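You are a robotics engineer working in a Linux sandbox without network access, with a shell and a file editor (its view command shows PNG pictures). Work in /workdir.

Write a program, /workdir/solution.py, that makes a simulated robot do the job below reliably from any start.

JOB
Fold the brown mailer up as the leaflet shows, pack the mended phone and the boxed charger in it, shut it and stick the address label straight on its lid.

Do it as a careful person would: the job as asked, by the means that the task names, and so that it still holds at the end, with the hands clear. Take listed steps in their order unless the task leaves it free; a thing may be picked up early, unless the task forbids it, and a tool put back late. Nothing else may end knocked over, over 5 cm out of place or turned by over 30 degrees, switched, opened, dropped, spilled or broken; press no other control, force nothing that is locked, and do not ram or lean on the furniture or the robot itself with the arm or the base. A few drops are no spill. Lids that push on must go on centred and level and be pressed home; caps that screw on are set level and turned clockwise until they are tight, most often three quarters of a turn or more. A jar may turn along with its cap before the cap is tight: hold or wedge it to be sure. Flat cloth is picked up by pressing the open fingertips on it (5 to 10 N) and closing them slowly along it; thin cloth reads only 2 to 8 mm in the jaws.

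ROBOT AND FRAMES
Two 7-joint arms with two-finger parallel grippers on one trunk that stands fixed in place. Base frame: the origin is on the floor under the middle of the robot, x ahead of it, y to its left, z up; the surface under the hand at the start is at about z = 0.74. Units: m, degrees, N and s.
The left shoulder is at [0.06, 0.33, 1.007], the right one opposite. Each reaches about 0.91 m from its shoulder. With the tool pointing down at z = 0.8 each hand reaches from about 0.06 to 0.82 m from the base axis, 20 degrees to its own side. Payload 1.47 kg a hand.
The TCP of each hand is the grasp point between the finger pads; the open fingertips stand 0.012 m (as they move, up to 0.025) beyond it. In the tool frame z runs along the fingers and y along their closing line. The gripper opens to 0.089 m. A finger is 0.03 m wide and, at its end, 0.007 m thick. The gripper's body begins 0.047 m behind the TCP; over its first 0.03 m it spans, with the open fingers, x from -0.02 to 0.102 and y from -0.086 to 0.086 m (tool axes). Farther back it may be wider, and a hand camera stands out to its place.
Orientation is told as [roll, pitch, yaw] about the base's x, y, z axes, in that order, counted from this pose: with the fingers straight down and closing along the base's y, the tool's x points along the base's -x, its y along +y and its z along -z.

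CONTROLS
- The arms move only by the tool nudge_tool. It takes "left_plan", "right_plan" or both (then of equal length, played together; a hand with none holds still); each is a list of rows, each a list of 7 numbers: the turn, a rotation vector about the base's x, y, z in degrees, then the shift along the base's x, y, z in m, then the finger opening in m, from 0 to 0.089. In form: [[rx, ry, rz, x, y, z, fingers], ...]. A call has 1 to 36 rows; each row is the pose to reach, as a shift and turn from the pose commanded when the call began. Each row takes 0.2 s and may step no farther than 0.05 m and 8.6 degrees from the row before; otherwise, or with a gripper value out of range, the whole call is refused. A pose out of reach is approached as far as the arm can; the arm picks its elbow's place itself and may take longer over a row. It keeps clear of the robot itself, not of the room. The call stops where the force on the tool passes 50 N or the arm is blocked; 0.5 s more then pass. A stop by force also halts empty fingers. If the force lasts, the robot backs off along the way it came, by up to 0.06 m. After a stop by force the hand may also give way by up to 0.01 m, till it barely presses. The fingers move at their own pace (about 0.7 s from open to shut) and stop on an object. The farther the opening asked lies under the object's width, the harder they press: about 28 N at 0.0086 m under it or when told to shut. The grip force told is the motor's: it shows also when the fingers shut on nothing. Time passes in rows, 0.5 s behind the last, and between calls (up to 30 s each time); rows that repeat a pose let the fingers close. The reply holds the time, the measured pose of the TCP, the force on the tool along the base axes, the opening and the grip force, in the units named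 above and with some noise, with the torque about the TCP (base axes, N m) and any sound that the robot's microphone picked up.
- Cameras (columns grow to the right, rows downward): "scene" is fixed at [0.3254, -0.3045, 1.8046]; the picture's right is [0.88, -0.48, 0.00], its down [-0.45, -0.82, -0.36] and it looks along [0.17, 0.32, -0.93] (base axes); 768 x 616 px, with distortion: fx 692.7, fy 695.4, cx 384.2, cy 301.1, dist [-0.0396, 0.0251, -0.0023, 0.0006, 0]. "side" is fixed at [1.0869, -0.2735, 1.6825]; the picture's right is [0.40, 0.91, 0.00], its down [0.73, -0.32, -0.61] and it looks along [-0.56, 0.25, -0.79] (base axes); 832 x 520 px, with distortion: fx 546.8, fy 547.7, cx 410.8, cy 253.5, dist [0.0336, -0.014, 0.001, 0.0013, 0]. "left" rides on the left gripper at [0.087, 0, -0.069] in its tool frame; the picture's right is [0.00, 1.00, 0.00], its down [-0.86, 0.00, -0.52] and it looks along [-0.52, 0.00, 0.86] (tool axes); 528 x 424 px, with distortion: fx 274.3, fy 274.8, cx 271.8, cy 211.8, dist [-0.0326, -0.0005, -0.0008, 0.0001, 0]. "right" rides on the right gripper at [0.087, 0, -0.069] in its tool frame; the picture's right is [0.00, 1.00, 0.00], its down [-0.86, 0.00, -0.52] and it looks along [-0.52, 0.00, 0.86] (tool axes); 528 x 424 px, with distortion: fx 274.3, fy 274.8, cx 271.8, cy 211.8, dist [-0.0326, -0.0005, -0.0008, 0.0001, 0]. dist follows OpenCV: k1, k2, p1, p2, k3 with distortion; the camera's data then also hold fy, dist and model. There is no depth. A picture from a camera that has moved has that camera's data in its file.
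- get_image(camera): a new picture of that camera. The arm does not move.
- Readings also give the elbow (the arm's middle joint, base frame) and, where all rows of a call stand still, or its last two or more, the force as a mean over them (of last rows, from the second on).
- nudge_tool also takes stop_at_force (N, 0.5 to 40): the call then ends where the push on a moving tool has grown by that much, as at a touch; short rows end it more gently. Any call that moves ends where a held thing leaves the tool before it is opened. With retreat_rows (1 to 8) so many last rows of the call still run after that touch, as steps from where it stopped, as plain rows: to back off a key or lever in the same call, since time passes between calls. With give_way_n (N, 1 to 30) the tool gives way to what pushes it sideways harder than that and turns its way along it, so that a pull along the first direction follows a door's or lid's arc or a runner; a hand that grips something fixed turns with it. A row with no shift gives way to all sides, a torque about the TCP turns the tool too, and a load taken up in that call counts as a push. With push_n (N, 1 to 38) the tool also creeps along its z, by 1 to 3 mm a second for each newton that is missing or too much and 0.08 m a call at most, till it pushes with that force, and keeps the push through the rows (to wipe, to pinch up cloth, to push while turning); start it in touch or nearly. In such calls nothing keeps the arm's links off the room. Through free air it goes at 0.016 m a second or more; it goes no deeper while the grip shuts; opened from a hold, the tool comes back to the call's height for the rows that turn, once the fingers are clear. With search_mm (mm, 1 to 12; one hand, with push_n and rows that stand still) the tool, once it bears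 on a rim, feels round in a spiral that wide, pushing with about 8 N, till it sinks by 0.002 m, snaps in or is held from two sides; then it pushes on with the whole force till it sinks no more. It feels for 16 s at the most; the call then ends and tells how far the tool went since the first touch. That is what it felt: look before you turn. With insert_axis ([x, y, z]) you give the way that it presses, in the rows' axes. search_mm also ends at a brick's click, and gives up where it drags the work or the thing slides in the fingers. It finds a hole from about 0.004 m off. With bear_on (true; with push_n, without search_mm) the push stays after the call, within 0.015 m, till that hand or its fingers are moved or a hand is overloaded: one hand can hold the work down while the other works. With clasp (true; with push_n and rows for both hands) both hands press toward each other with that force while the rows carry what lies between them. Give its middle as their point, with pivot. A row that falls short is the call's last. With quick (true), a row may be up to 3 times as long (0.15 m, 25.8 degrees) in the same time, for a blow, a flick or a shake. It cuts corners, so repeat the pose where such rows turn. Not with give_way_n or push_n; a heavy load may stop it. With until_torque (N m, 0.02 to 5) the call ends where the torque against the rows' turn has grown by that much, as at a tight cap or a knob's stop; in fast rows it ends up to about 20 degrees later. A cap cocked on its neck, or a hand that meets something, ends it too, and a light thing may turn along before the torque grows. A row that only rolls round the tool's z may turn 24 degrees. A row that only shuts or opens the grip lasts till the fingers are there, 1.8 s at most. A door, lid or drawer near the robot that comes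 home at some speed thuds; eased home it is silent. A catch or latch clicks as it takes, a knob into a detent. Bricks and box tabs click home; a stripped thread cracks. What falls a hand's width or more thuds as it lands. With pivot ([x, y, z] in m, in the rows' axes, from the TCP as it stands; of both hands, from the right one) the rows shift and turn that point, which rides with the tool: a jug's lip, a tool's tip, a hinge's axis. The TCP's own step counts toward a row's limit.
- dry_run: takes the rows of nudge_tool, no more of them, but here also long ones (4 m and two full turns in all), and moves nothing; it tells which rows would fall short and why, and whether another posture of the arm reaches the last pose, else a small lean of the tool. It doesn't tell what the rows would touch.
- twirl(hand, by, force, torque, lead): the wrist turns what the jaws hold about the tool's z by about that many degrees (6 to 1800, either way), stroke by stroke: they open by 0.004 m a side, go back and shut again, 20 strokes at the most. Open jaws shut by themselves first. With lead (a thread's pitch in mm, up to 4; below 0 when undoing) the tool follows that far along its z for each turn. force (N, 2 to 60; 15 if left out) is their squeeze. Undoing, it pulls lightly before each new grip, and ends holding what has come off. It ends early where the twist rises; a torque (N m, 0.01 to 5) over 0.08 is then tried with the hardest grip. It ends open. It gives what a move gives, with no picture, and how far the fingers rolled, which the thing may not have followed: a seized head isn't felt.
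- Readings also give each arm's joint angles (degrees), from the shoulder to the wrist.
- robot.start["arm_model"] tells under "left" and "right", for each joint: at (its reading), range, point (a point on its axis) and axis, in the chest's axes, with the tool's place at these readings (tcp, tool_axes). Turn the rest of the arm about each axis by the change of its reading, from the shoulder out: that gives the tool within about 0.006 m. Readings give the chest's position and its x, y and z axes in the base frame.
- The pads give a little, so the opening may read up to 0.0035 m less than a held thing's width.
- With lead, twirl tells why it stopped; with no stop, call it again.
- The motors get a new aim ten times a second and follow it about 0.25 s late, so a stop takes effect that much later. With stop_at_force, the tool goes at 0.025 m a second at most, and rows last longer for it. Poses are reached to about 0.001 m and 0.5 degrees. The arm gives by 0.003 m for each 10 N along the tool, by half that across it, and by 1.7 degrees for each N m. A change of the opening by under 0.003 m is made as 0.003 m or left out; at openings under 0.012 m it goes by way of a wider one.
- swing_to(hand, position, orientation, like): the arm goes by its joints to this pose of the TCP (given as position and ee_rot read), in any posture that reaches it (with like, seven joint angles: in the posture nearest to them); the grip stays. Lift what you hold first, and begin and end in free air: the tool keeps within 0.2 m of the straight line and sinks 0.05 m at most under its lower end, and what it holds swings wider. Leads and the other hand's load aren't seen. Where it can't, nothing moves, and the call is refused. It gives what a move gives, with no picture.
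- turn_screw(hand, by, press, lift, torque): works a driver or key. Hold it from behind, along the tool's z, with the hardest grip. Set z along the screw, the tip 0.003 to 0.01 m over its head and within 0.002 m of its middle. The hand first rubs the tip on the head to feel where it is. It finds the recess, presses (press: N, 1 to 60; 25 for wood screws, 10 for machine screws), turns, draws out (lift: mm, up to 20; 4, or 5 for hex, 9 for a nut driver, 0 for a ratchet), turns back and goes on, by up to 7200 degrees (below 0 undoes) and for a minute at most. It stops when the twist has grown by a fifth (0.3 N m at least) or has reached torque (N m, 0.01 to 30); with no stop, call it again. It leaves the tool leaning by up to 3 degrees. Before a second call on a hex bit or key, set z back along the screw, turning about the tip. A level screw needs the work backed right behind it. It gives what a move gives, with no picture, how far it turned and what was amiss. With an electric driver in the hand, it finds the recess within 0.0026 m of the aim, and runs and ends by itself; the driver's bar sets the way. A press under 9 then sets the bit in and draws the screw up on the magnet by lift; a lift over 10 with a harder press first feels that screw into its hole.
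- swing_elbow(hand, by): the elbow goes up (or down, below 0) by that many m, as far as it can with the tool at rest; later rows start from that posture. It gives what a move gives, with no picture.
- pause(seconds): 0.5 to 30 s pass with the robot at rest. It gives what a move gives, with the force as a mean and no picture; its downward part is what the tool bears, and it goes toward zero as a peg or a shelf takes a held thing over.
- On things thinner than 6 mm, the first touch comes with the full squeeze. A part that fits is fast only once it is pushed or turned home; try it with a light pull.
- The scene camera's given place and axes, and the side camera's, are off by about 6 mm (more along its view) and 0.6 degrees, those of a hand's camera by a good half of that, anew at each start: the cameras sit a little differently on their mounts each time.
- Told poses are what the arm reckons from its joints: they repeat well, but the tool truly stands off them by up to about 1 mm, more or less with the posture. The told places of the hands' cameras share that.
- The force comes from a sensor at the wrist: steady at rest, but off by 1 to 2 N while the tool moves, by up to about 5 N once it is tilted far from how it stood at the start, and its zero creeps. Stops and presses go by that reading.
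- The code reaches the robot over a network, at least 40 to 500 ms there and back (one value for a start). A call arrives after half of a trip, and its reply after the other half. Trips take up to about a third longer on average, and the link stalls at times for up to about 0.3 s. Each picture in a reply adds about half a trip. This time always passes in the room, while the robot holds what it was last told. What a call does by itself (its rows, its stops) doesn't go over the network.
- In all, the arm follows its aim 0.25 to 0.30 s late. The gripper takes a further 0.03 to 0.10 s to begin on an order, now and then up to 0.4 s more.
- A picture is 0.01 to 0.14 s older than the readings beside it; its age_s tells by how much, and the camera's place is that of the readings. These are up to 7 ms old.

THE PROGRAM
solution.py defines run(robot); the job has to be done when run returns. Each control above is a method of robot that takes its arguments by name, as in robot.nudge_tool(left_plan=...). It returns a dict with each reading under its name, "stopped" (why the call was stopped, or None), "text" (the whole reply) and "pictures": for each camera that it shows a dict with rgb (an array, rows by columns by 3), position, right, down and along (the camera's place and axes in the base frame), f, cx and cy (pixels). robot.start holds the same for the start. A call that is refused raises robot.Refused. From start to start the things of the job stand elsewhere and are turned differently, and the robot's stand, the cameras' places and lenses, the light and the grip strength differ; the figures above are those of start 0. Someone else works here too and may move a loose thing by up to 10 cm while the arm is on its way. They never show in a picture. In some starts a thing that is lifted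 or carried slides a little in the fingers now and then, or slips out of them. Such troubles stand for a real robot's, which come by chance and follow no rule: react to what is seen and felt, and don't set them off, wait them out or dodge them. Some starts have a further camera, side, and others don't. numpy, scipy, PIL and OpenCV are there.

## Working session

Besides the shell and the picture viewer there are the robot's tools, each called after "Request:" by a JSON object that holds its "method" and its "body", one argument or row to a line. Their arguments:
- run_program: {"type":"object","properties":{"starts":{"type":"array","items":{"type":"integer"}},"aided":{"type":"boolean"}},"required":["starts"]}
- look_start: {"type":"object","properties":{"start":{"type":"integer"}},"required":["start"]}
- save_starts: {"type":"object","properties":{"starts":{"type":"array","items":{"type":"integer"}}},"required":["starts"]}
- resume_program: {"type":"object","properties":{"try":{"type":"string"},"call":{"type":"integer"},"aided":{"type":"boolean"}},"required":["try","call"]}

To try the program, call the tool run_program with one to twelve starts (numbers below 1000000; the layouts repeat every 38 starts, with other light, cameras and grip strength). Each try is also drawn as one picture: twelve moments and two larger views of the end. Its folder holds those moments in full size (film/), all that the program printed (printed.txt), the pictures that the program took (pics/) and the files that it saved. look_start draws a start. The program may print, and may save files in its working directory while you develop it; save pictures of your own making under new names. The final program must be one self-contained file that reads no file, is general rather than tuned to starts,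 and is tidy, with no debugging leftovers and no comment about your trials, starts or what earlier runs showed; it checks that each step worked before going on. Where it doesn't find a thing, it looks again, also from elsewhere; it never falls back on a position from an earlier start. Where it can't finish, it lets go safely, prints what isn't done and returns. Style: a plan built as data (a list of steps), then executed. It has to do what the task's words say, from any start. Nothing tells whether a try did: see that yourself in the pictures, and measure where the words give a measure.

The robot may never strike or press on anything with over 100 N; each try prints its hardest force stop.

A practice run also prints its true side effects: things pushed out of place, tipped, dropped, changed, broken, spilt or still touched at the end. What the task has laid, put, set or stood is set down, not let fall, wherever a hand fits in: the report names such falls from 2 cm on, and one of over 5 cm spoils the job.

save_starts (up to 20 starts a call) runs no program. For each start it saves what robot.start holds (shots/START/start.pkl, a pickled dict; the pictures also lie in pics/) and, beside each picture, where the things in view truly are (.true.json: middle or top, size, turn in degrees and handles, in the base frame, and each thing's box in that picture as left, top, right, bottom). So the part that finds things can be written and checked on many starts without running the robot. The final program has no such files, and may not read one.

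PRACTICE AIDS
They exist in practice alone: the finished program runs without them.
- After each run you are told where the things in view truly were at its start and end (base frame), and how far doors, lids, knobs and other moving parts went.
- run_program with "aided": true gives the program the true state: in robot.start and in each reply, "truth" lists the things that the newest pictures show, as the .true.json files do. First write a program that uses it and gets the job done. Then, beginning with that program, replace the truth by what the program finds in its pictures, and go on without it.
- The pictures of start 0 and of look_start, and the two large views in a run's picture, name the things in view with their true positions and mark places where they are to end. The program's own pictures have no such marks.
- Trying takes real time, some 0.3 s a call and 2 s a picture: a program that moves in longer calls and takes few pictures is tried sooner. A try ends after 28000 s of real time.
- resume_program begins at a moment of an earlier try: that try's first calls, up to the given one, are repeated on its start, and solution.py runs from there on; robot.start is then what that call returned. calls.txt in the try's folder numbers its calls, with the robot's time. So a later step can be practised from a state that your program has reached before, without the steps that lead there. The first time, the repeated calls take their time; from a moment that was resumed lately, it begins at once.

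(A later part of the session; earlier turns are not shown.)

```bash
cd /workdir; cat src/b_shape.py src/b_sight.py
```

```text
# ---------------------------------------------------------------- the shapes of the things

CARD = 3.0
Panel = namedtuple('Panel', 'parent hinge toward corners')


def sided(hand, part):
    return f'{SIDE[hand]} {part}'


def both_sides(corners):
    return corners + [(u, -v) for u, v in corners[::-1]]


def rectangle(u0, u1, v0, v1):
    return [(u0, v0), (u1, v0), (u1, v1), (u0, v1)]


def outline_points(corners, spacing, z=0):
    corners = np.c_[corners, np.full(len(corners), z)]
    return np.concatenate([np.linspace(a, b, max(1, round(np.linalg.norm(b - a) / spacing)), endpoint=False)
                           for a, b in zip(corners, np.roll(corners, -1, axis=0))])


def blank_panels():
    """The panels of the flat blank: each with its parent, a point of its crease, the way it extends, and its corners."""
    panels = {
        'floor': Panel(None, (0, 0), (1, 0), rectangle(-52.5, 52.5, -94, 94)),
        'front wall': Panel('floor', (-51.5, 0), (-1, 0), rectangle(-112.5, -51.5, -90, 90)),
        'back wall': Panel('floor', (51.5, 0), (1, 0), rectangle(51.5, 112.7, -90, 90)),
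        'lid': Panel('back wall', (112.7, 0), (1, 0), rectangle(112.7, 212.7, -83, 83)),
        'tuck flap': Panel('lid', (212.7, 0), (1, 0), both_sides([(212.7, 77.5), (247, 77.5), (261, 71.5), (267, 57.5)]))}
    ear = [(54, 90), (54, 137), (95, 137), (109, 113), (110.5, 90)]
    for hand in SIDE:
        for name, parent, crease, corners in (
                ('front ear', 'front wall', 90, [(-u, v) for u, v in ear]),
                ('back ear', 'back wall', 90, ear),
                ('outer wall', 'floor', 93.3, rectangle(-53, 53, 93.3, 154.3)),
                ('wall top', sided(hand, 'outer wall'), 154.3, rectangle(-48.7, 48.7, 154.3, 161.2)),
                ('inner wall', sided(hand, 'wall top'), 161.2, [(-48.6, 161.2), (48.6, 161.2), (45.8, 220), (-45.8, 220)]),
                ('lid wing', 'lid', 82, [(114.5, 82), (121, 101), (137, 120), (157, 134), (187, 134), (206, 82)])):
            panels[sided(hand, name)] = Panel(parent, (0, hand * crease), (0, hand), [(u, hand * v) for u, v in corners])
    return panels


PANELS = blank_panels()
CREASES = list(PANELS)[1:]


def borne_by(name):
    """The panel and those that it hangs on."""
    return [name] + borne_by(PANELS[name].parent) if name else []


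class Mailer:
    """The mailer's panels in the room's axes, for a place on the table and the angles of its creases."""

    RIMS = [outline_points(panel.corners, 7, CARD / 2) for panel in PANELS.values()]
    RIDES_ON = np.repeat([[crease in borne_by(name) for crease in CREASES] for name in PANELS], list(map(len, RIMS)), axis=0)

    def __init__(self, frame, folds):
        self.frame, self.hinges, self.rims, self.faces = frame, [], [], []
        placed = {None: (frame.axes, frame.origin)}
        for (name, panel), rim in zip(PANELS.items(), self.RIMS):
            turn, shift = placed[panel.parent]
            point, axis = np.array([*panel.hinge, CARD / 2]), np.cross([*panel.toward, 0], Z)
            self.hinges.append((turn @ axis, turn @ point + shift))
            own = rot(axis, folds.get(name, 0))
            turn, shift = placed[name] = turn @ own, shift + turn @ (point - own @ point)
            self.rims.append(rim @ turn.T + shift)
            self.faces.append(turn[:, 2] * CARD / 2)

    def slabs(self):
        return [np.r_[rim + face, rim - face] for rim, face in zip(self.rims, self.faces)]

    def contours(self, eye):
        """Points along the panels' rims as seen from the eye, and the outward normals of their planes of sight."""
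        points, normals = [], []
        for rim, face in zip(self.rims, self.faces):
            along = np.roll(rim, -1, axis=0) - rim
            middles = rim + along / 2
            normal = np.cross(middles - eye, along)
            normal *= (np.sign(np.sum(normal * (middles - rim.mean(axis=0)), axis=1)) / np.linalg.norm(normal, axis=1))[:, None]
            points.append(middles + np.outer(np.sign(normal @ face), face))
            normals.append(normal)
        return np.concatenate(points), np.concatenate(normals)


# A thing's top is painted with patches (u0, u1, v0, v1, colour); colours are shares of the table's.
Thing = namedtuple('Thing', 'size patches')
BARE, WHITE, BLACK, SLATE = (1, 1, 1), (1.45, 1.45, 1.45), (0.25, 0.25, 0.25), (0.45, 0.47, 0.5)
YELLOW, ORANGE, TEAL, BROWN = (1.05, 0.9, 0.5), (1.45, 1.2, 0.6), (0.45, 0.85, 0.9), (1.15, 0.93, 0.68)
THINGS = {
    'phone': Thing((128, 58, 16), [(-64, 64, -29, 29, TEAL), (-57, 58, -25, 25, BLACK), (-37, -23, -18, 18, WHITE)]),
    'charger': Thing((70, 36, 20), [(-35, 35, -18, 18, WHITE), (-35, -26, -18, 18, ORANGE)]),
    'board': Thing((106, 260, 6), [(-53, 53, -130, 130, YELLOW), (-29, 29, -9, 119, BLACK), (-26, 35, -80, -44, WHITE),
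                                   (-44, 26, -123, -99, WHITE)]),
    'feeder': Thing((140, 120, 75), [(-40, 70, -60, 60, SLATE), (-70, -24, -44.5, 44.5, WHITE)]),
    'label': Thing((46, 89, 0), [(-23, 23, -44.5, 44.5, WHITE)])}


def painted(thing, surround, scale):
    """A picture of a thing's top with a narrow border of what it lies on."""
    counts = [int((length + 14) / scale) for length in thing.size[:2]]
    u, v = ((np.arange(count) - (count - 1) / 2) * scale for count in counts)
    image = np.tile(np.float32(surround), (*counts, 1))
    for u0, u1, v0, v1, colour in thing.patches:
        share = np.outer(*(np.clip(np.minimum(t - low, high - t) / scale + 0.5, 0, 1) for t, low, high in ((u, u0, u1), (v, v0, v1))))
        image += share[..., None] * (colour - image)
    return image


# ---------------------------------------------------------------- pictures

CAMERAS = 'scene', 'left', 'right'
HUES = np.float32([(0.2, 0.4, 0.2), (1, -1, 0), (0, 1, -1)]).T
BALL = np.array([d / np.linalg.norm(d) for d in itertools.product((-1, 0, 1), repeat=3) if any(d)])


def finger_clouds(arms, hand):
    """Clouds of points whose hulls cover the pads and links of a hand's fingers."""
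    (place, axes), half = arms.measured(hand), arms.opening(hand) / 2
    pad, link = ((-2, 2), (9, 2), (16, -12), (16, -42), (-2, -42)), ((2, -32), (20, -32), (52, -60), (-half, -72))
    return [place + np.array([(x, side * (half + y), finger_length(2 * half) + z) for x in (-17, 17) for y, z in part]) @ axes.T
            for side in (1, -1) for part in (pad, link)]


def arm_clouds(arms, hand):
    """Clouds of points whose hulls cover an arm down to the body of its hand."""
    place, axes, hinges, (_, shoulder, upper, elbow, wrist, _, _) = arms.chain(hand, arms.joints(hand))
    fore = wrist + hinges[4] * ((elbow - wrist) @ hinges[4])
    top, flange, left, right, back, camera = place + np.array([
        (0, 0, -270), (0, 0, -130), (0, 30, -78), (0, -30, -78), (-40, 0, -105), (90, 0, -90)]) @ axes.T
    bulge = hand * 65 * hinges[5]
    rods = ((shoulder, upper, 75), (upper, elbow + hand * 45 * hinges[3], 80), (elbow, fore, 75), (fore, wrist, 65),
            ((fore + wrist + bulge) / 2, wrist + bulge, 55), (wrist, top, 60), (top, flange, 52), (left, right, 45), (back, camera, 30))
    return [(np.linspace(a, b, 4)[:, None] + radius * BALL).reshape(-1, 3) for a, b, radius in rods]


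def grown(mask, pixels):
    return cv2.dilate(mask.astype(np.uint8), np.ones((2 * pixels + 1,) * 2, np.uint8)) > 0


def sample(image, pixels):
    return ndimage.map_coordinates(image, [pixels[..., 1], pixels[..., 0]], output=float, order=1)


class View:
    """One picture without its distortion, and its camera's place."""

    def __init__(self, camera, picture, hidden):
        self.camera, self.f, self.centre = camera, picture['f'], np.array([picture['cx'], picture['cy']])
        lens, self.lens = [np.array([[self.f, 0, self.centre[0]], [0, fy, self.centre[1]], [0, 0, 1]])
                           for fy in (picture.get('fy', self.f), self.f)]
        rgb = cv2.undistort(np.ascontiguousarray(picture['rgb'], np.uint8), lens, np.array(picture.get('dist', [0.0] * 5), float), None, self.lens)
        self.rgb = cv2.GaussianBlur(rgb.astype(np.float32), (0, 0), 0.7) + 3
        self.told = 1000 * np.array(picture['position']), np.array([picture[axis] for axis in ('right', 'down', 'along')])
        self.correct(np.zeros(6))
        self.free = ~self.cover(hidden)

    def correct(self, error):
        """Set the camera off from its told place by this shift and turn in its own axes."""
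        eye, axes = self.told
        self.eye, self.axes = eye + error[:3] @ axes, rot(error[3:], 1).T @ axes

    def project(self, points):
        local = (points - self.eye) @ self.axes.T
        return self.centre + self.f * local[..., :2] / np.maximum(local[..., 2:], 10), local[..., 2]

    def cover(self, clouds):
        """The pixels within the hulls of these clouds of points."""
        mask = np.zeros(self.rgb.shape[:2], np.uint8)
        for cloud in clouds:
            pixels, depth = self.project(cloud)
            if np.sum(depth > 10) > 2:
                cv2.fillConvexPoly(mask, cv2.convexHull((8 * pixels[depth > 10]).astype(np.int32)), 1, shift=3)
        return mask > 0

    def weigh(self, table, ground, board):
        """Rate each pixel from bare table (0) to card (1); plain pixels are those with nothing but table behind the card."""
        self.colours = self.rgb / table
        self.card = np.clip(np.log(self.colours[..., 0] / self.colours[..., 2]) / 0.55, -0.1, 1.2)
        self.plain = self.free & self.cover([ground]) & ~self.cover(board)

    def silhouette(self, mailer):
        """Which contour points of the mailer border on the background; the points, their normals, and both in the picture."""
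        points, normals = mailer.contours(self.eye)
        pixels, depth = self.project(points)
        across = normals @ self.axes[:2].T
        across *= (self.f / np.maximum(depth, 10) / np.sum(across ** 2, axis=1))[:, None]
        outward = across / np.linalg.norm(across, axis=1)[:, None]
        mask = self.cover(mailer.slabs()).astype(np.float32)
        inner, near, far = (sample(mask, pixels + k * outward) for k in (-2.5, 2, 6))
        kept = np.flatnonzero((depth > 30) & (inner > 0.5) & (near < 0.5) & (far < 0.5))
        return kept, points[kept], normals[kept], pixels[kept], across[kept]

    def edges(self, mailer, reach):
        """The plain points of the silhouette, and how far outward of each the card is seen to end (nan: nowhere within reach)."""
        kept, points, normals, pixels, across = self.silhouette(mailer)
        scale = np.linalg.norm(across, axis=1)
        steps = np.arange(-40, 41)
        lines = pixels[:, None] + steps[:, None] * (across / scale[:, None])[:, None]
        plain = ndimage.minimum_filter1d(sample(self.plain.astype(np.float32), lines), 7) > 0.9
        fall = -5 * ndimage.gaussian_filter1d(sample(self.card, lines), 1.6, order=1)
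        off = np.abs(steps) / (2 + reach * scale[:, None])
        peaks = plain & (off < 1) & (fall > 0.35) & (fall == ndimage.maximum_filter1d(fall, 5))
        best = np.clip(np.argmax(peaks * (np.minimum(fall, 0.8) + 0.5 - 0.5 * off), axis=1), 1, len(steps) - 2)
        before, top, after = (fall[np.arange(len(best)), best + k] for k in (-1, 0, 1))
        found = (steps[best] + (after - before) / np.maximum(4 * top - 2 * before - 2 * after, 1e-6)) / scale
        found[~peaks.any(axis=1)] = np.nan
        usable = plain[:, len(steps) // 2]
        return kept[usable], points[usable], normals[usable], found[usable], np.hypot(1, 0.8 / scale[usable])

    def plan(self, frame, size, z, scale):
        """The colours and the free pixels of a level patch round the frame, with rows along its u and columns along its v."""
        corner = frame.place((scale / 2 - size[0] / 2, scale / 2 - size[1] / 2, z))
        warp = self.lens @ self.axes @ np.c_[scale * frame.axes[:, 1], scale * frame.axes[:, 0], corner - self.eye]
        shape = round(size[1] / scale), round(size[0] / scale)
        rows, columns = np.ogrid[:shape[1], :shape[0]]
        colours, free = (cv2.warpPerspective(image, warp, shape, flags=cv2.INTER_LINEAR | cv2.WARP_INVERSE_MAP)
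                         for image in (self.colours, self.free.astype(np.float32)))
        return colours, (free > 0.9) & (warp[2, 0] * columns + warp[2, 1] * rows + warp[2, 2] > 30)


def table_colour(views):
    """The colour of the table in one camera: that of the least red of its brighter pixels."""
    ground = ROOM.place(outline_points(rectangle(490, 740, -450, 450), 25))
    pixels = np.concatenate([view.rgb[view.free & view.cover([ground])] for view in views])
    pixels = pixels[pixels[:, 1] > 0.6 * np.median(pixels[:, 1])]
    redness = pixels[:, 0] / pixels[:, 2]
    return np.median(pixels[redness < np.percentile(redness, 45)], axis=0)


def table_edge(views):
    """The x at which all the views show a straight change of colour."""
    size, contrasts = (420, 700), []
    for view in views:
        colours, free = view.plan(Frame(400, 0, 0), size, 0, 1)
        change = np.linalg.norm(ndimage.gaussian_filter1d(np.log(colours + 0.05), 1.5, axis=0, order=1), axis=2)
        free = ndimage.minimum_filter1d(free, 11, axis=0)
        contrasts.append(np.sum(np.minimum(change, 0.04) * free, axis=1) / (free.sum(axis=1) + 100))
    contrast = np.sum(contrasts, axis=0)
    return 400.5 - size[0] / 2 + np.argmax(ndimage.gaussian_filter1d(contrast - ndimage.median_filter(contrast, 31), 1))


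def scan(views, frame, folds, reach, turn):
    """The place within this reach and turn of the frame where the mailer's silhouette fits the views best."""
    shifts = np.array([(x, y, 0) for x, y in itertools.product(np.arange(-reach, reach + 1, 10), repeat=2)])
    yaws = frame.yaw + np.arange(-turn, turn + 1, 5)
    scores = np.zeros((len(yaws), len(shifts)))
    for view in views:
        _, points, normals, _, _ = (part[::3] for part in view.silhouette(Mailer(frame, folds)))
        probes, signs = frame.local(np.r_[points - 9 * normals, points + 9 * normals]), np.repeat([1, -1], len(points))
        rating = np.pad((np.clip(view.card, 0, 1) - 0.5) * view.plain, 1)
        for score, yaw in zip(scores, yaws):
            pixels, _ = view.project(Frame(frame.x, frame.y, yaw).place(probes) + shifts[:, None])
            columns, rows = (np.clip(pixels[..., k] + 1.5, 0, rating.shape[1 - k] - 1).astype(int) for k in (0, 1))
            score += rating[rows, columns] @ signs
    best_yaw, best_shift = np.unravel_index(np.argmax(scores), scores.shape)
    return Frame(*(frame.origin + shifts[best_shift])[:2], yaws[best_yaw])


Fit = namedtuple('Fit', 'frame folds errors seen matched')


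def fit(views, frame, folds, errors, loose_cameras=False):
    """Fit the mailer's place and creases, and if asked the cameras' errors, to the edges of the card in the views."""
    start = np.r_[frame.x, frame.y, frame.yaw, [folds[name] for name in CREASES], np.ravel(errors)]
    firm = [folds[name] == 0 or 87 <= folds[name] <= 91 for name in CREASES]
    camera_spread = np.repeat([6, 0.6, 3, 0.35, 3, 0.35], 3)
    spread = np.r_[8, 8, 3, np.where(firm, 2, 5) * (0.01 if loose_cameras else 1), camera_spread * (1 if loose_cameras else 0.01)]

    def unpacked(state):
        return Frame(*state[:3]), dict(zip(CREASES, state[3:-18])), state[-18:].reshape(3, 6)

    state = start
    for reach in (16, 10, 5, 3) + (3, 3) * loose_cameras:
        frame, folds, errors = unpacked(state)
        mailer, slopes, offs, noises = Mailer(frame, folds), [], [], []
        for view in views:
            camera = CAMERAS.index(view.camera)
            view.correct(errors[camera])
            kept, points, normals, off, noise = view.edges(mailer, reach)

            def turning(axis, pivot):
                return np.radians(np.sum(normals * np.cross(axis, points - pivot), axis=1))

            slope = np.zeros((len(kept), len(state)))
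            slope[:, :3] = np.c_[normals[:, :2], turning(Z, frame.origin)]
            slope[:, 3:-18] = np.transpose([turning(*hinge) for hinge in mailer.hinges[1:]]) * Mailer.RIDES_ON[kept]
            slope[:, -18:][:, 6 * camera:6 * camera + 6] = -np.c_[normals @ view.axes.T, np.transpose([turning(axis, view.eye) for axis in view.axes])]
            slopes.append(slope), offs.append(off), noises.append(noise)
        slope, off, noise = map(np.concatenate, (slopes, offs, noises))
        seen, found = len(off), np.isfinite(off)
        slope, off, noise, change = slope[found], off[found], noise[found], np.zeros(len(state))
        for width in (1, 0.7, 0.5, 0.4):
            weight = (1 + ((off - slope @ change) / (width * reach + noise)) ** 2) ** -2 / (2 * noise) ** 2
            change = np.linalg.solve((slope.T * weight) @ slope + np.diag(spread ** -2), (slope.T * weight) @ off + (start - state) / spread ** 2)
        state = state + change
    return Fit(*unpacked(state), seen, int(np.sum(np.abs(off - slope @ change) < 1.5 * noise)))


def likeliest(views, frame, before, after):
    """The creases' angles on the way from before to after that explain the views best; in doubt, those after."""
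    tried = [{name: before[name] + share * (after[name] - before[name]) for name in CREASES} for share in (1, 0.75, 0.4, 0)]
    wrong = np.array([-150.0, 0, 0, 0])
    for view, (i, folds) in itertools.product(views, enumerate(tried)):
        pixel = np.linalg.norm(frame.place(50 * Z) - view.eye) / view.f
        mask, margin = view.cover(Mailer(frame, folds).slabs()), 1 + round(2.5 / pixel)
        wrong[i] += pixel ** 2 * np.sum(view.plain & ((view.card > 0.7) & ~grown(mask, margin) | (view.card < 0.3) & ~grown(~mask, margin)))
    return tried[np.argmin(wrong)]


def likeness(colours, free, pattern):
    """For each place of the pattern in the picture: how alike the two are in form and contrast, and what share is free."""
    def means(image):
        rows, columns = pattern.shape[:2]
        return cv2.blur(image, (columns, rows), anchor=(0, 0))[:1 - rows, :1 - columns]

    image, pattern = colours @ HUES, (pattern - pattern.mean(axis=(0, 1))) @ HUES
    shared = cv2.matchTemplate(image, pattern, cv2.TM_CCORR) / pattern[..., 0].size
    spread = np.sum(means(image ** 2) - means(image) ** 2 + np.mean(pattern ** 2, axis=(0, 1)), axis=2)
    return 2 * shared / spread, means(free.astype(np.float32))


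def spot(views, thing, around, z, surround, reach, turn):
    """The place within this reach and turn of the frame where a thing's top at height z fits the views best, and how well."""
    for scale, yaw_step in ((4 if reach > 130 else 2.5, 7.5), (1.5, 2), (0.7, 0.5)):
        pattern, border, best = painted(thing, surround, scale), int(reach / scale), (-1, around)
        size = (np.array(pattern.shape[:2]) + 2 * border) * scale
        for yaw in around.yaw + np.arange(-turn, turn + 0.1, yaw_step):
            frame, total, weights = Frame(around.x, around.y, yaw), 0, 0.1
            for view in views:
                alike, share = likeness(*view.plan(frame, size, z, scale), pattern)
                weight = share ** 6 * view.f / np.linalg.norm(frame.place(z * Z) - view.eye)
                total, weights = total + weight * alike, weights + weight
            scores = total / weights
            if scores.max() > best[0]:
                shift = (np.array(np.unravel_index(np.argmax(scores), scores.shape)) - border) * scale
                best = scores.max(), Frame(*frame.place((*shift, 0))[:2], yaw)
        (score, around), reach, turn = best, 2.5 * scale, yaw_step * 0.8
    return around, score


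class Sight:
    """Finds the things and follows the mailer, with the scene camera and the two on the hands."""

    def __init__(self, robot, arms):
        self.robot, self.arms = robot, arms
        self.errors, self.table = np.zeros((3, 6)), {}
        self.box, self.edge, self.places = Frame(510, 0, 0), 270, {}
        self.expected = self.folds = dict.fromkeys(CREASES, 0)

    def pictures(self, cameras=CAMERAS):
        views = []
        for camera in cameras:
            picture = self.robot.get_image(camera=camera)['pictures'][camera]
            hidden = [cloud for hand in SIDE for cloud in finger_clouds(self.arms, hand)
                      + (arm_clouds(self.arms, hand) if SIDE[hand] != camera else [])]
            views.append(View(camera, picture, hidden))
        return views

    def read(self, views):
        """Apply what is known of the cameras and the table to the views."""
        ground = ROOM.place(outline_points(rectangle(self.edge + 5, self.edge + 540, -540, 540), 25))
        board = [place.place(np.r_[outline_points(rectangle(-u, u, -v, v), 25), outline_points(rectangle(-u, u, -v, v), 25, top)])
                 for place, (u, v), top in self.obstacles() if top < 40]
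        for view in views:
            view.correct(self.errors[CAMERAS.index(view.camera)])
            view.weigh(self.table[view.camera], ground, board)
        return views

    def obstacles(self):
        """What stands on the table: its place, half its length and width, and its height."""
        return [(place, np.array(THINGS[name].size[:2]) / 2 + 1, THINGS[name].size[2] + self.foot(name, place))
                for name, place in self.places.items()]

    def foot(self, name, place):
        """How high above the table a thing at this place lies."""
        if name in ('board', 'feeder'):
            return 0
        size = THINGS['board'].size
        return size[2] * np.all(np.abs(self.places['board'].local(place.origin)[:2]) < np.array(size[:2]) / 2 + 12)

    def survey(self, views):
        """Find the table's edge, the flat blank and the other things; the blank also trues up the cameras."""
        self.table = {camera: table_colour([view for view in views if view.camera == camera]) for camera in CAMERAS}
        self.errors, self.places = np.zeros((3, 6)), {}
        self.edge = table_edge(self.read(views))
        found = fit(views, scan(self.read(views), Frame(510, 0, 0), self.folds, 200, 85), self.folds, self.errors, True)
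        if found.matched < max(200, 0.7 * found.seen):
            raise Trouble('the flat mailer is not in sight')
        self.box, self.errors = found.frame, found.errors
        self.edge = table_edge(self.read(views))
        self.locate(views, 'board', Frame(600, -300, 0), 280, 180)
        self.locate(views, 'feeder', Frame(600, 300, 0), 280, 60)
        for name in ('phone', 'charger'):
            self.locate(views, name, self.places['board'], 125, 180)

    def locate(self, views, name, around, reach, turn):
        thing, loose = THINGS[name], name in ('phone', 'charger')
        surround = np.average([BARE, YELLOW], axis=0, weights=(1, 2 * loose))
        place, score = spot(views, thing, around, thing.size[2] + self.foot(name, around), surround, reach, turn)
        if score < 0.42:
            raise Trouble(f'the {name} is not in sight')
        self.places[name] = place
        return place

    def track(self, folds):
        """Follow the mailer, whose creases should now have these angles.  Tells whether it was seen."""
        views, hoped = self.read(self.pictures()), {**self.expected, **folds}
        found = fit(views, self.box, hoped, self.errors)
        self.expected = likeliest(views, found.frame, self.expected, hoped) if folds else hoped
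        if any(abs(self.expected[name] - hoped[name]) > 1 for name in folds):
            found = fit(views, self.box, self.expected, self.errors)
        if found.matched < 0.65 * found.seen:
            moved = fit(views, scan(views, self.box, self.expected, 130, 45), self.expected, self.errors)
            found = moved if moved.matched > 1.3 * found.matched + 5 else found
        self.box, self.folds = found.frame, found.folds
        return found.matched > 0.4 * found.seen
```

```bash
cd /workdir; sed -n 1,400p src/c_steps.py
```

```text
# ---------------------------------------------------------------- the state of the work

class Job:
    """What is known of the work, and which hand holds the mailer how."""

    def __init__(self, robot):
        self.robot, self.arms = robot, Arms(robot)
        self.sight = Sight(robot, self.arms)
        self.holding = None

    @property
    def box(self):
        return self.sight.box

    def see(self, folds=None):
        """Look at the mailer; folds are the angles that its creases are expected to have taken."""
        self.sight.track(folds or {})
        return self.box

    def hold(self, grip=None, hand=None):
        """Have the mailer held with this grip of this hand alone, or not at all."""
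        if self.holding == (grip, hand):
            return
        if self.holding:
            old_grip, old_hand = self.holding
            self.holding = None
            old_grip.release(self, old_hand)
        if grip:
            grip.take(self, hand)
            self.holding = grip, hand

    def clear(self):
        """Let go of everything, and draw both hands back along their fingers and then up."""
        arms, self.holding = self.arms, None
        for hand in SIDE:
            arms.sync(hand)
            pose = gripped(arms.pose[hand], min(89, arms.opening(hand) + 14))
            if pose[2] < TABLE + 190:
                back = shifted(pose, -60 * attitude(pose)[:, 2])
                arms.go(hand, pose, dwell=2)
                arms.settle(hand, back, at_height(back, max(190, back[2] - TABLE)), step=15)


def beside(box, hand, yaw, opening=0):
    """A pose to wait in: beside the mailer, and not too near the shoulder."""
    return box.pose(hand, (max(-10, 385 - box.x), 200, 200), yaw, opening=opening)


def wait(job, hand, yaw, opening=0, box=None):
    """Rise and go to wait beside the mailer, or beside the place that it is to go to."""
    arms = job.arms
    if arms.pose[hand][2] < TABLE + 110:
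        arms.go(hand, at_height(arms.pose[hand], 150))
    arms.travel(hand, beside(box or job.box, hand, yaw, opening))


def sided(hand, part):
    return f'{SIDE[hand]} {part}'


# ---------------------------------------------------------------- room on the table
# A zone is (points of its outline in the mailer's axes, the height from which it is taken up).

def zone(u0, u1, v0, v1, z):
    return outline_points([(u0, v0), (u1, v0), (u1, v1), (u0, v1)], 12), z


FLAT_BLANK = [(outline_points(BLANK_OUTLINE, 12), 0)]
SIDE_WORK = {RIGHT: [zone(-52, 52, -224, 224, 0), zone(-60, 140, -140, 140, 30), zone(-100, 137, -330, -93, 24)],
             LEFT: [zone(-52, 52, -125, 224, 0), zone(-60, 140, -140, 140, 30), zone(-100, 137, 93, 330, 24)]}
ROLL_WORK = [zone(-70, 60, -205, 205, 0), zone(-60, 150, -140, 140, 30), zone(-40, 120, -325, 325, 36)]
BOX_WORK = [zone(-70, 60, -100, 100, 0), zone(-70, 170, -120, 120, 40), zone(20, 125, 93, 190, 36)]


def crowding(job, frame, zones, wanted=12):
    """By how much the zones lack the wanted room from the other things when the mailer lies at this frame."""
    lack = 0
    for points, height in zones:
        points = frame.place(np.c_[points, np.zeros(len(points))])
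        for place, half, top in job.sight.obstacles():
            if top > height:
                beyond = np.abs(place.local(points)[:, :2]) - half
                gaps = np.linalg.norm(np.maximum(beyond, 0), axis=1) + np.minimum(beyond.max(axis=1), 0)
                lack += max(0, wanted - gaps.min()) * (1 if height == 0 or top > 40 else 0.03)
    return lack


def roomy_place(job, zones, xs, y_range, liked):
    """The square-on place for the mailer nearest to the liked one that leaves room for the zones."""
    places = [Frame(x, y, 0) for x in xs for y in np.arange(y_range[0], y_range[1] + 1, 5)]
    return min(places, key=lambda p: crowding(job, p, zones) + 0.02 * np.hypot(p.x - liked[0], p.y - liked[1]))


def roomy_way(job, start, goal):
    """Frames from the start to the goal, by a detour where the flat blank would brush something."""
    def way(forward, sideways, turned):
        via = Frame(start.x + forward * (goal.x - start.x), (start.y + goal.y) / 2 + sideways,
                    start.yaw + turned * (goal.yaw - start.yaw))
        return [a.toward(b, t) for a, b in ((start, via), (via, goal)) for t in (0.25, 0.5, 0.75, 1)]

    def cost(frames):
        length = sum(a.distance(b) for a, b in zip([start] + frames, frames))
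        return sum(crowding(job, frame, FLAT_BLANK, 6) for frame in frames) + 0.1 * length

    return min(itertools.starmap(way, itertools.product((0.5, 0, 1), (0, -25, 25, -50, 50), (0.5, 0.15, 0.85))), key=cost)


def side_place(job, hand):
    """Where the tray lies, overhanging the table's edge, while this hand works on its side."""
    edge = job.sight.edge
    easy = np.interp(edge, (280, 480), (-40, 50))
    liked = np.clip(job.box.y, -easy, easy) if easy > 0 else hand * easy
    return roomy_place(job, SIDE_WORK[hand], [edge + 26], sorted((hand * (easy + 35), -hand * 210)), (edge, liked))


# ---------------------------------------------------------------- ways to hold the mailer

Grip = namedtuple('Grip', 'take release')


def over_base(box, hand, u, v, z):
    return box.pose(hand, (u, v, z), np.interp(hand * box.y, (80, 200), (5, 20)), opening=44)


def take_base(job, hand):
    """Press the open fingers on the floor of the tray."""
    wait(job, hand, 30)
    box = job.see()
    u, v = (16, 50) if hand == RIGHT else (0, 36)
    job.arms.go(hand, over_base(box, hand, -5, 150, 170), over_base(box, hand, -12, v, 120), over_base(box, hand, -8, v, 75))
    job.arms.press(hand, over_base(box, hand, u, v, 3), 20)
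    job.see()


def release_base(job, hand):
    box = job.box
    job.arms.lift(hand)
    job.arms.go(hand, over_base(box, hand, -10, 40, 75), over_base(box, hand, -15, 50, 120), over_base(box, hand, -5, 150, 170),
                beside(box, hand, 30))


def take_side_wall(job, hand):
    """Pinch a finished double wall from above."""
    arms = job.arms
    wait(job, hand, 180, 40)
    box = job.see()
    arms.go(hand, *[box.pose(hand, at, 180, opening=40) for at in ((-10, 170, 170), (0, 90, 130), (0, 90, 38))], dwell=1)
    arms.go(hand, box.pose(hand, (0, 90, 38)), dwell=3)
    arms.go(hand, box.pose(hand, (0, 90, 32)), step=3, dwell=1)
    if not 6 < arms.opening(hand) < 14:
        raise Trouble('the side wall is not between the fingers')
    job.see()


def release_side_wall(job, hand):
    arms, box = job.arms, job.box
    arms.go(hand, raised(arms.pose[hand], 5))
    arms.go(hand, opened(arms.pose[hand], 36), dwell=2)
    arms.go(hand, box.pose(hand, (-4, 90, 130), opening=36), box.pose(hand, (-10, 170, 170), opening=36),
            beside(box, hand, 200, 36))


def on_front_wall(box, wall, height, yaw, opening=0):
    """The left or right hand's place, lean and opening astride a front wall that stands at this angle."""
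    lean = min(wall + 7, 87) - 90
    return (-52 - 48 * cosd(wall) + (height - 48) * sind(lean), 58, height), yaw, (lean, 0), opening


def take_front_wall(job, hand, yaw=270):
    """Pinch the front wall from above."""
    arms = job.arms
    wait(job, hand, yaw, 34)
    box, wall = job.see(), job.sight.folds['front wall']

    def at(height, opening):
        return box.pose(hand, *on_front_wall(box, wall, height, yaw, opening))

    arms.go(hand, box.pose(hand, (-40, 160, 160), yaw, opening=34), at(100, 34), at(37, 34), dwell=1)
    arms.go(hand, at(37, 0), dwell=3)
    if box.x > job.sight.edge + 55:
        arms.go(hand, at(33, 0), step=3, dwell=1)
    if not 1.2 < arms.opening(hand) < 6:
        raise Trouble('the front wall is not between the fingers')
    job.see()


def release_front_wall(job, hand, yaw=270):
    arms = job.arms
    pose = at_height(arms.pose[hand], 37)
    arms.go(hand, pose)
    arms.go(hand, opened(pose, 26), dwell=2)
    arms.go(hand, opened(shifted(pose, -60 * attitude(pose)[:, 2]), 26), job.box.pose(hand, (-40, 160, 160), yaw, opening=26),
            beside(job.box, hand, yaw, 26))


BASE = Grip(take_base, release_base)
SIDE_WALL = Grip(take_side_wall, release_side_wall)
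FRONT_WALL = Grip(take_front_wall, release_front_wall)


# ---------------------------------------------------------------- moving the mailer

def drag_blank(job):
    """Drag the blank with two fingertips until its front wall overhangs the table's edge."""
    arms, edge = job.arms, job.sight.edge
    liked = min(side_place(job, RIGHT).y, np.interp(edge, (380, 480), (-20, -110)))
    goal = roomy_place(job, FLAT_BLANK, [edge + 78], (-170, np.interp(edge, (280, 380), (-10, 40))), (edge, liked))
    job.hold()
    for hand in SIDE:
        arms.travel(hand, ROOM.pose(hand, (job.box.x - 10, 160 + hand * job.box.y, 190), 270))
    hover = None
    for _ in range(9):
        start = job.see()
        if abs(start.x - goal.x) < 4 and abs(start.y - goal.y) < 14 and abs(start.yaw) < 2.5:
            return
        touch = {hand: Frame(start.x, start.y, start.yaw / 2).pose(hand, (-5, 100, 6), 270) for hand in SIDE}
        if hover is None or hover.distance(start) > 15:
            hover = start
            arms.move({h: [at_height(arms.pose[h], 110), at_height(touch[h], 110), at_height(touch[h], 45)] for h in SIDE}, dwell=1)
            continue
        arms.move({h: [raised(touch[h], 20), touch[h]] for h in SIDE}, dwell=1)
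        arms.move({h: [touch[h]] for h in SIDE}, dwell=4, push_n=5)
        beyond = 1.05 + min(0.6, 2 / start.distance(goal))
        way = [start.toward(frame, beyond) for frame in roomy_way(job, start, goal)]
        arms.move({h: [start.carrying(arms.pose[h], frame) for frame in way] for h in SIDE}, step=14, turn=6, dwell=1, push_n=5)
        arms.move({h: [raised(arms.pose[h], 42)] for h in SIDE}, dwell=1)
        for hand in SIDE:
            arms.sync(hand)
        hover = job.sight.box = goal
    raise Trouble('the blank does not follow the fingers')


def slide(job, goal):
    """Slide the mailer to the goal by the front wall that the left hand holds."""
    arms, start = job.arms, job.box
    pose = at_height(arms.pose[LEFT], 38)
    way = start, Frame(start.x + np.clip(goal.x - start.x, -60, 15), goal.y, 0), goal
    arms.go(LEFT, *[start.carrying(pose, frame) for frame in way], step=12, turn=2, dwell=1, loaded=True)
    job.sight.box = goal


def carry(job, goal):
    """Take the mailer by its front wall, slide it to the goal and let go."""
    job.hold()
    wait(job, RIGHT, 100, box=Frame(goal.x, min(goal.y, job.box.y), 0))
    take_front_wall(job, LEFT, 90)
    slide(job, goal)
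    release_front_wall(job, LEFT, 90)
    if job.see().distance(goal) > 12:
        raise Trouble('the mailer is not where it was slid to')


def ready_side(job, hand):
    """Have the tray lie right for the work on one side, held by the other hand."""
    box, goal = job.box, side_place(job, hand)
    overhang = Frame(*box.place((0, hand * 146, 0))[:2], 0).x - job.sight.edge
    if not 17 < overhang < 35 or abs(box.y - goal.y) > 20 or abs(box.yaw) > 5:
        carry(job, goal)
    job.hold(BASE, -hand)


def carry_box(job):
    """Set the box back from the edge, to where there is room to finish it."""
    xs = np.arange(max(job.sight.edge + 65, 450), 561, 10)
    carry(job, roomy_place(job, BOX_WORK, xs, (-130, 60), (500, -25)))


# ---------------------------------------------------------------- folding

def scoop(box, hand, u, v, z, yaw=175, outward=0):
    """Shut fingers that slope up toward the robot, to get under card that overhangs the table's edge."""
    return box.pose(hand, (u, v, z), yaw, (-45, outward), point=(15, 0, 0))


def crease_back_wall(job):
    """Hold the back wall down and lift the floor; with the floor laid down again the back wall stays aslant."""
    arms = job.arms
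    drag_blank(job)
    box = job.box
    arms.move({h: [at_height(arms.pose[h], max(70, arms.pose[h][2] - TABLE)), box.pose(h, (20, 135, 130) if h == LEFT else (50, 190, 150))] for h in SIDE})
    arms.swing(LEFT, scoop(box, LEFT, -70, 42, 110))
    hold = resting(box.pose(RIGHT, (92, 50, 3), 180, (10, 0), 50), 3)
    arms.move({RIGHT: [raised(hold, 100), raised(hold, 20)],
               LEFT: [scoop(box, LEFT, -110, 42, 60), scoop(box, LEFT, -125, 42, 30)]})
    arms.press(RIGHT, hold, 20)
    box = job.see()

    def under(points):
        return [scoop(box, LEFT, u, 42, z) for u, z in points]

    arms.settle(LEFT, *under([(-125, -17)]))
    arms.go(LEFT, *under([(-99, -17)]), dwell=1)
    arms.go(LEFT, *under(arc((51.5, 1.5), 148, range(0, 96, 5), -1, 1.5)), step=15, dwell=1)
    arms.go(LEFT, *under(arc((51.5, 1.5), 148, range(90, 29, -6), -1, 1.5) + [(-125, 70)]), step=20)
    arms.lift(RIGHT, 30)
    down = [(92, 150)] + arc((51.5, 1.5), 85, range(60, 4, -5), -1, -8)
    arms.move({RIGHT: [box.pose(RIGHT, (u, 50, z)) for u, z in down], LEFT: [arms.pose[LEFT], *under([(-125, 30)])]},
              step=20, dwell=1)
    arms.lift(RIGHT, 40)
    arms.move({RIGHT: [at_height(arms.pose[RIGHT], 150), box.pose(RIGHT, (40, 170, 190))],
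               LEFT: [at_height(arms.pose[LEFT], 110), *under([(-70, 115)])]})


def stand_back_wall(job):
    """Bend the back wall far over the floor, so that it springs back to upright."""
    arms, box = job.arms, job.box
    arms.swing(RIGHT, box.pose(RIGHT, (150, 104, 200), 270))
    arms.swing(LEFT, box.pose(LEFT, (-50, 20, 130), -85, (-55, 0)))
    hold = resting(box.pose(LEFT, (-30, -20, 3), -85, (-55, 0)), 3)
    arms.go(LEFT, raised(hold, 40))
    arms.press(LEFT, hold, 22)
    box = job.see()

    def at(u, v, z):
        return box.pose(RIGHT, (u, v, z), 270)

    def on_wing(angle):
        return at(65.5 + 151 * cosd(angle), 104, 151 * sind(angle) - np.interp(angle, (50, 90), (32, 17)))

    def on_back(angle, radius=134, v=104):
        return at(59.5 + radius * cosd(angle), v, radius * sind(angle) + 2)

    arms.settle(RIGHT, at(194, 104, 140), at(200, 104, 55))
    arms.go(RIGHT, *map(on_wing, range(37, 90, 4)), *map(on_back, range(93, 130, 4)),
            on_back(128, 100, 60), on_back(130, 54, 25), step=15, dwell=1)
    arms.go(RIGHT, at(25, 25, 43), at(15, 25, 30), step=12, dwell=1)
    arms.go(RIGHT, at(10, 25, 30), step=1, dwell=6, push_n=28)
    arms.go(RIGHT, at(18, 25, 38), at(35, 25, 50), at(70, 25, 55), at(150, 25, 55), at(150, 104, 130), step=20)
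    arms.go(RIGHT, at(140, 200, 200), at(0, 210, 200))
    arms.lift(LEFT)
    arms.go(LEFT, box.pose(LEFT, (-70, 20, 130), -85, (-55, 0)))


def stand_front_wall(job):
    """Scoop the front wall up at the table's edge and bend it over the floor."""
    arms = job.arms
    if not 66 < job.box.x - job.sight.edge < 89 and job.sight.folds['front wall'] < 20:
        drag_blank(job)
    arms.travel(LEFT, scoop(job.box, LEFT, -75, 42, 115))
    arms.go(LEFT, scoop(job.box, LEFT, -125, 42, 40))
    job.hold(BASE, RIGHT)
    box = job.box

    def under(points):
        return [scoop(box, LEFT, u, 42, z) for u, z in points]

    arms.settle(LEFT, *under([(-125, 40), (-125, -17)]))
    arms.go(LEFT, *under([(-97, -17), (-97, 10)] + arc((-51.5, 1.5), 50, range(25, 134, 6), -1, 2)), step=12, dwell=1)
    arms.go(LEFT, shifted(arms.pose[LEFT], (6, 0, -5)), step=1, dwell=4, push_n=24, insert_axis=[0, 0, -1])
    arms.go(LEFT, *under(arc((-51.5, 1.5), 50, range(125, 64, -15), -1, 2) + [(-110, 70), (-95, 100)]),
            scoop(box, LEFT, -75, 100, 125))
    job.hold()


def fold_ear(job, hand, end):
    """Push one ear (end: -1 front, 1 back) far into the tray from the side, so that it springs back to square."""
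    arms = job.arms
    ready_side(job, hand)
    box, dodge = job.box, 20 if end > 0 else 0

    def at(inward, v, z=31, away=0):
        away -= np.interp(box.x, (310, 370), (12, 0)) if end < 0 else 0
        return box.pose(hand, (end * (51.5 - inward), v, z), 100 + away, (-away, 55 - abs(away) / 6), point=(15, 0, 0))

    if arms.pose[hand][2] > TABLE + 100:
        arms.travel(hand, at(40 if end < 0 else 63, 190, 160))
    arms.go(hand, at(-30, 150, 70 if end < 0 else 80), at(-30, 150, 50), at(-32, 127), dwell=1)
    arms.go(hand, at(-8, 127), at(10, 124), at(24, 110, 34), at(34, 91, 38, dodge / 4), at(35, 73, 37, dodge * 0.6),
            at(27, 62, 34, dodge), at(15, 56, 31, dodge), step=10, dwell=2)
    arms.go(hand, at(27, 62, 34, dodge), at(35, 74, 35, dodge * 0.6), at(38, 84, 80, dodge * 0.6), at(38, 150, 80), step=20)


def raise_side(job, hand):
    """Scoop one side's flap up at the table's edge, so that it stays aslant."""
    arms = job.arms
    ready_side(job, hand)
    box = job.box

    def at(u, v, z):
        return scoop(box, hand, u, v, z, 170, -14)

    def lifting(angles):
        return [at(-36, v, z - 14) for v, z in arc((93.3, 1.5), 53, angles, 1, 6)]

    if arms.pose[hand][2] < TABLE + 100:
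        arms.go(hand, box.pose(hand, (-11.5, 190, 160), 100, (0, 55), point=(15, 0, 0)))
    arms.travel(hand, at(-30, 150, 135))
    arms.settle(hand, at(-60, 146, 80), at(-66, 146, 30), at(-66, 146, -17))
    arms.go(hand, at(-38, 146, -17), *lifting(range(5, 81, 5)), step=10, dwell=1)
    arms.go(hand, *lifting((70, 55, 40, 25)), at(-75, 146, 20), at(-75, 140, 80), at(-60, 140, 150), step=25)


def square_tray(job):
    """Set the tray back from the edge, hold its front wall upright and push its back wall upright by a wing."""
    arms = job.arms
    xs = np.arange(max(job.sight.edge + 62, 380), 561, 10)
    goal = roomy_place(job, ROLL_WORK, xs, (-150, 60), (460, -25))
    job.hold()
    wait(job, RIGHT, 180, box=Frame(goal.x, min(goal.y, job.box.y), 0))
    job.hold(FRONT_WALL, LEFT)
```

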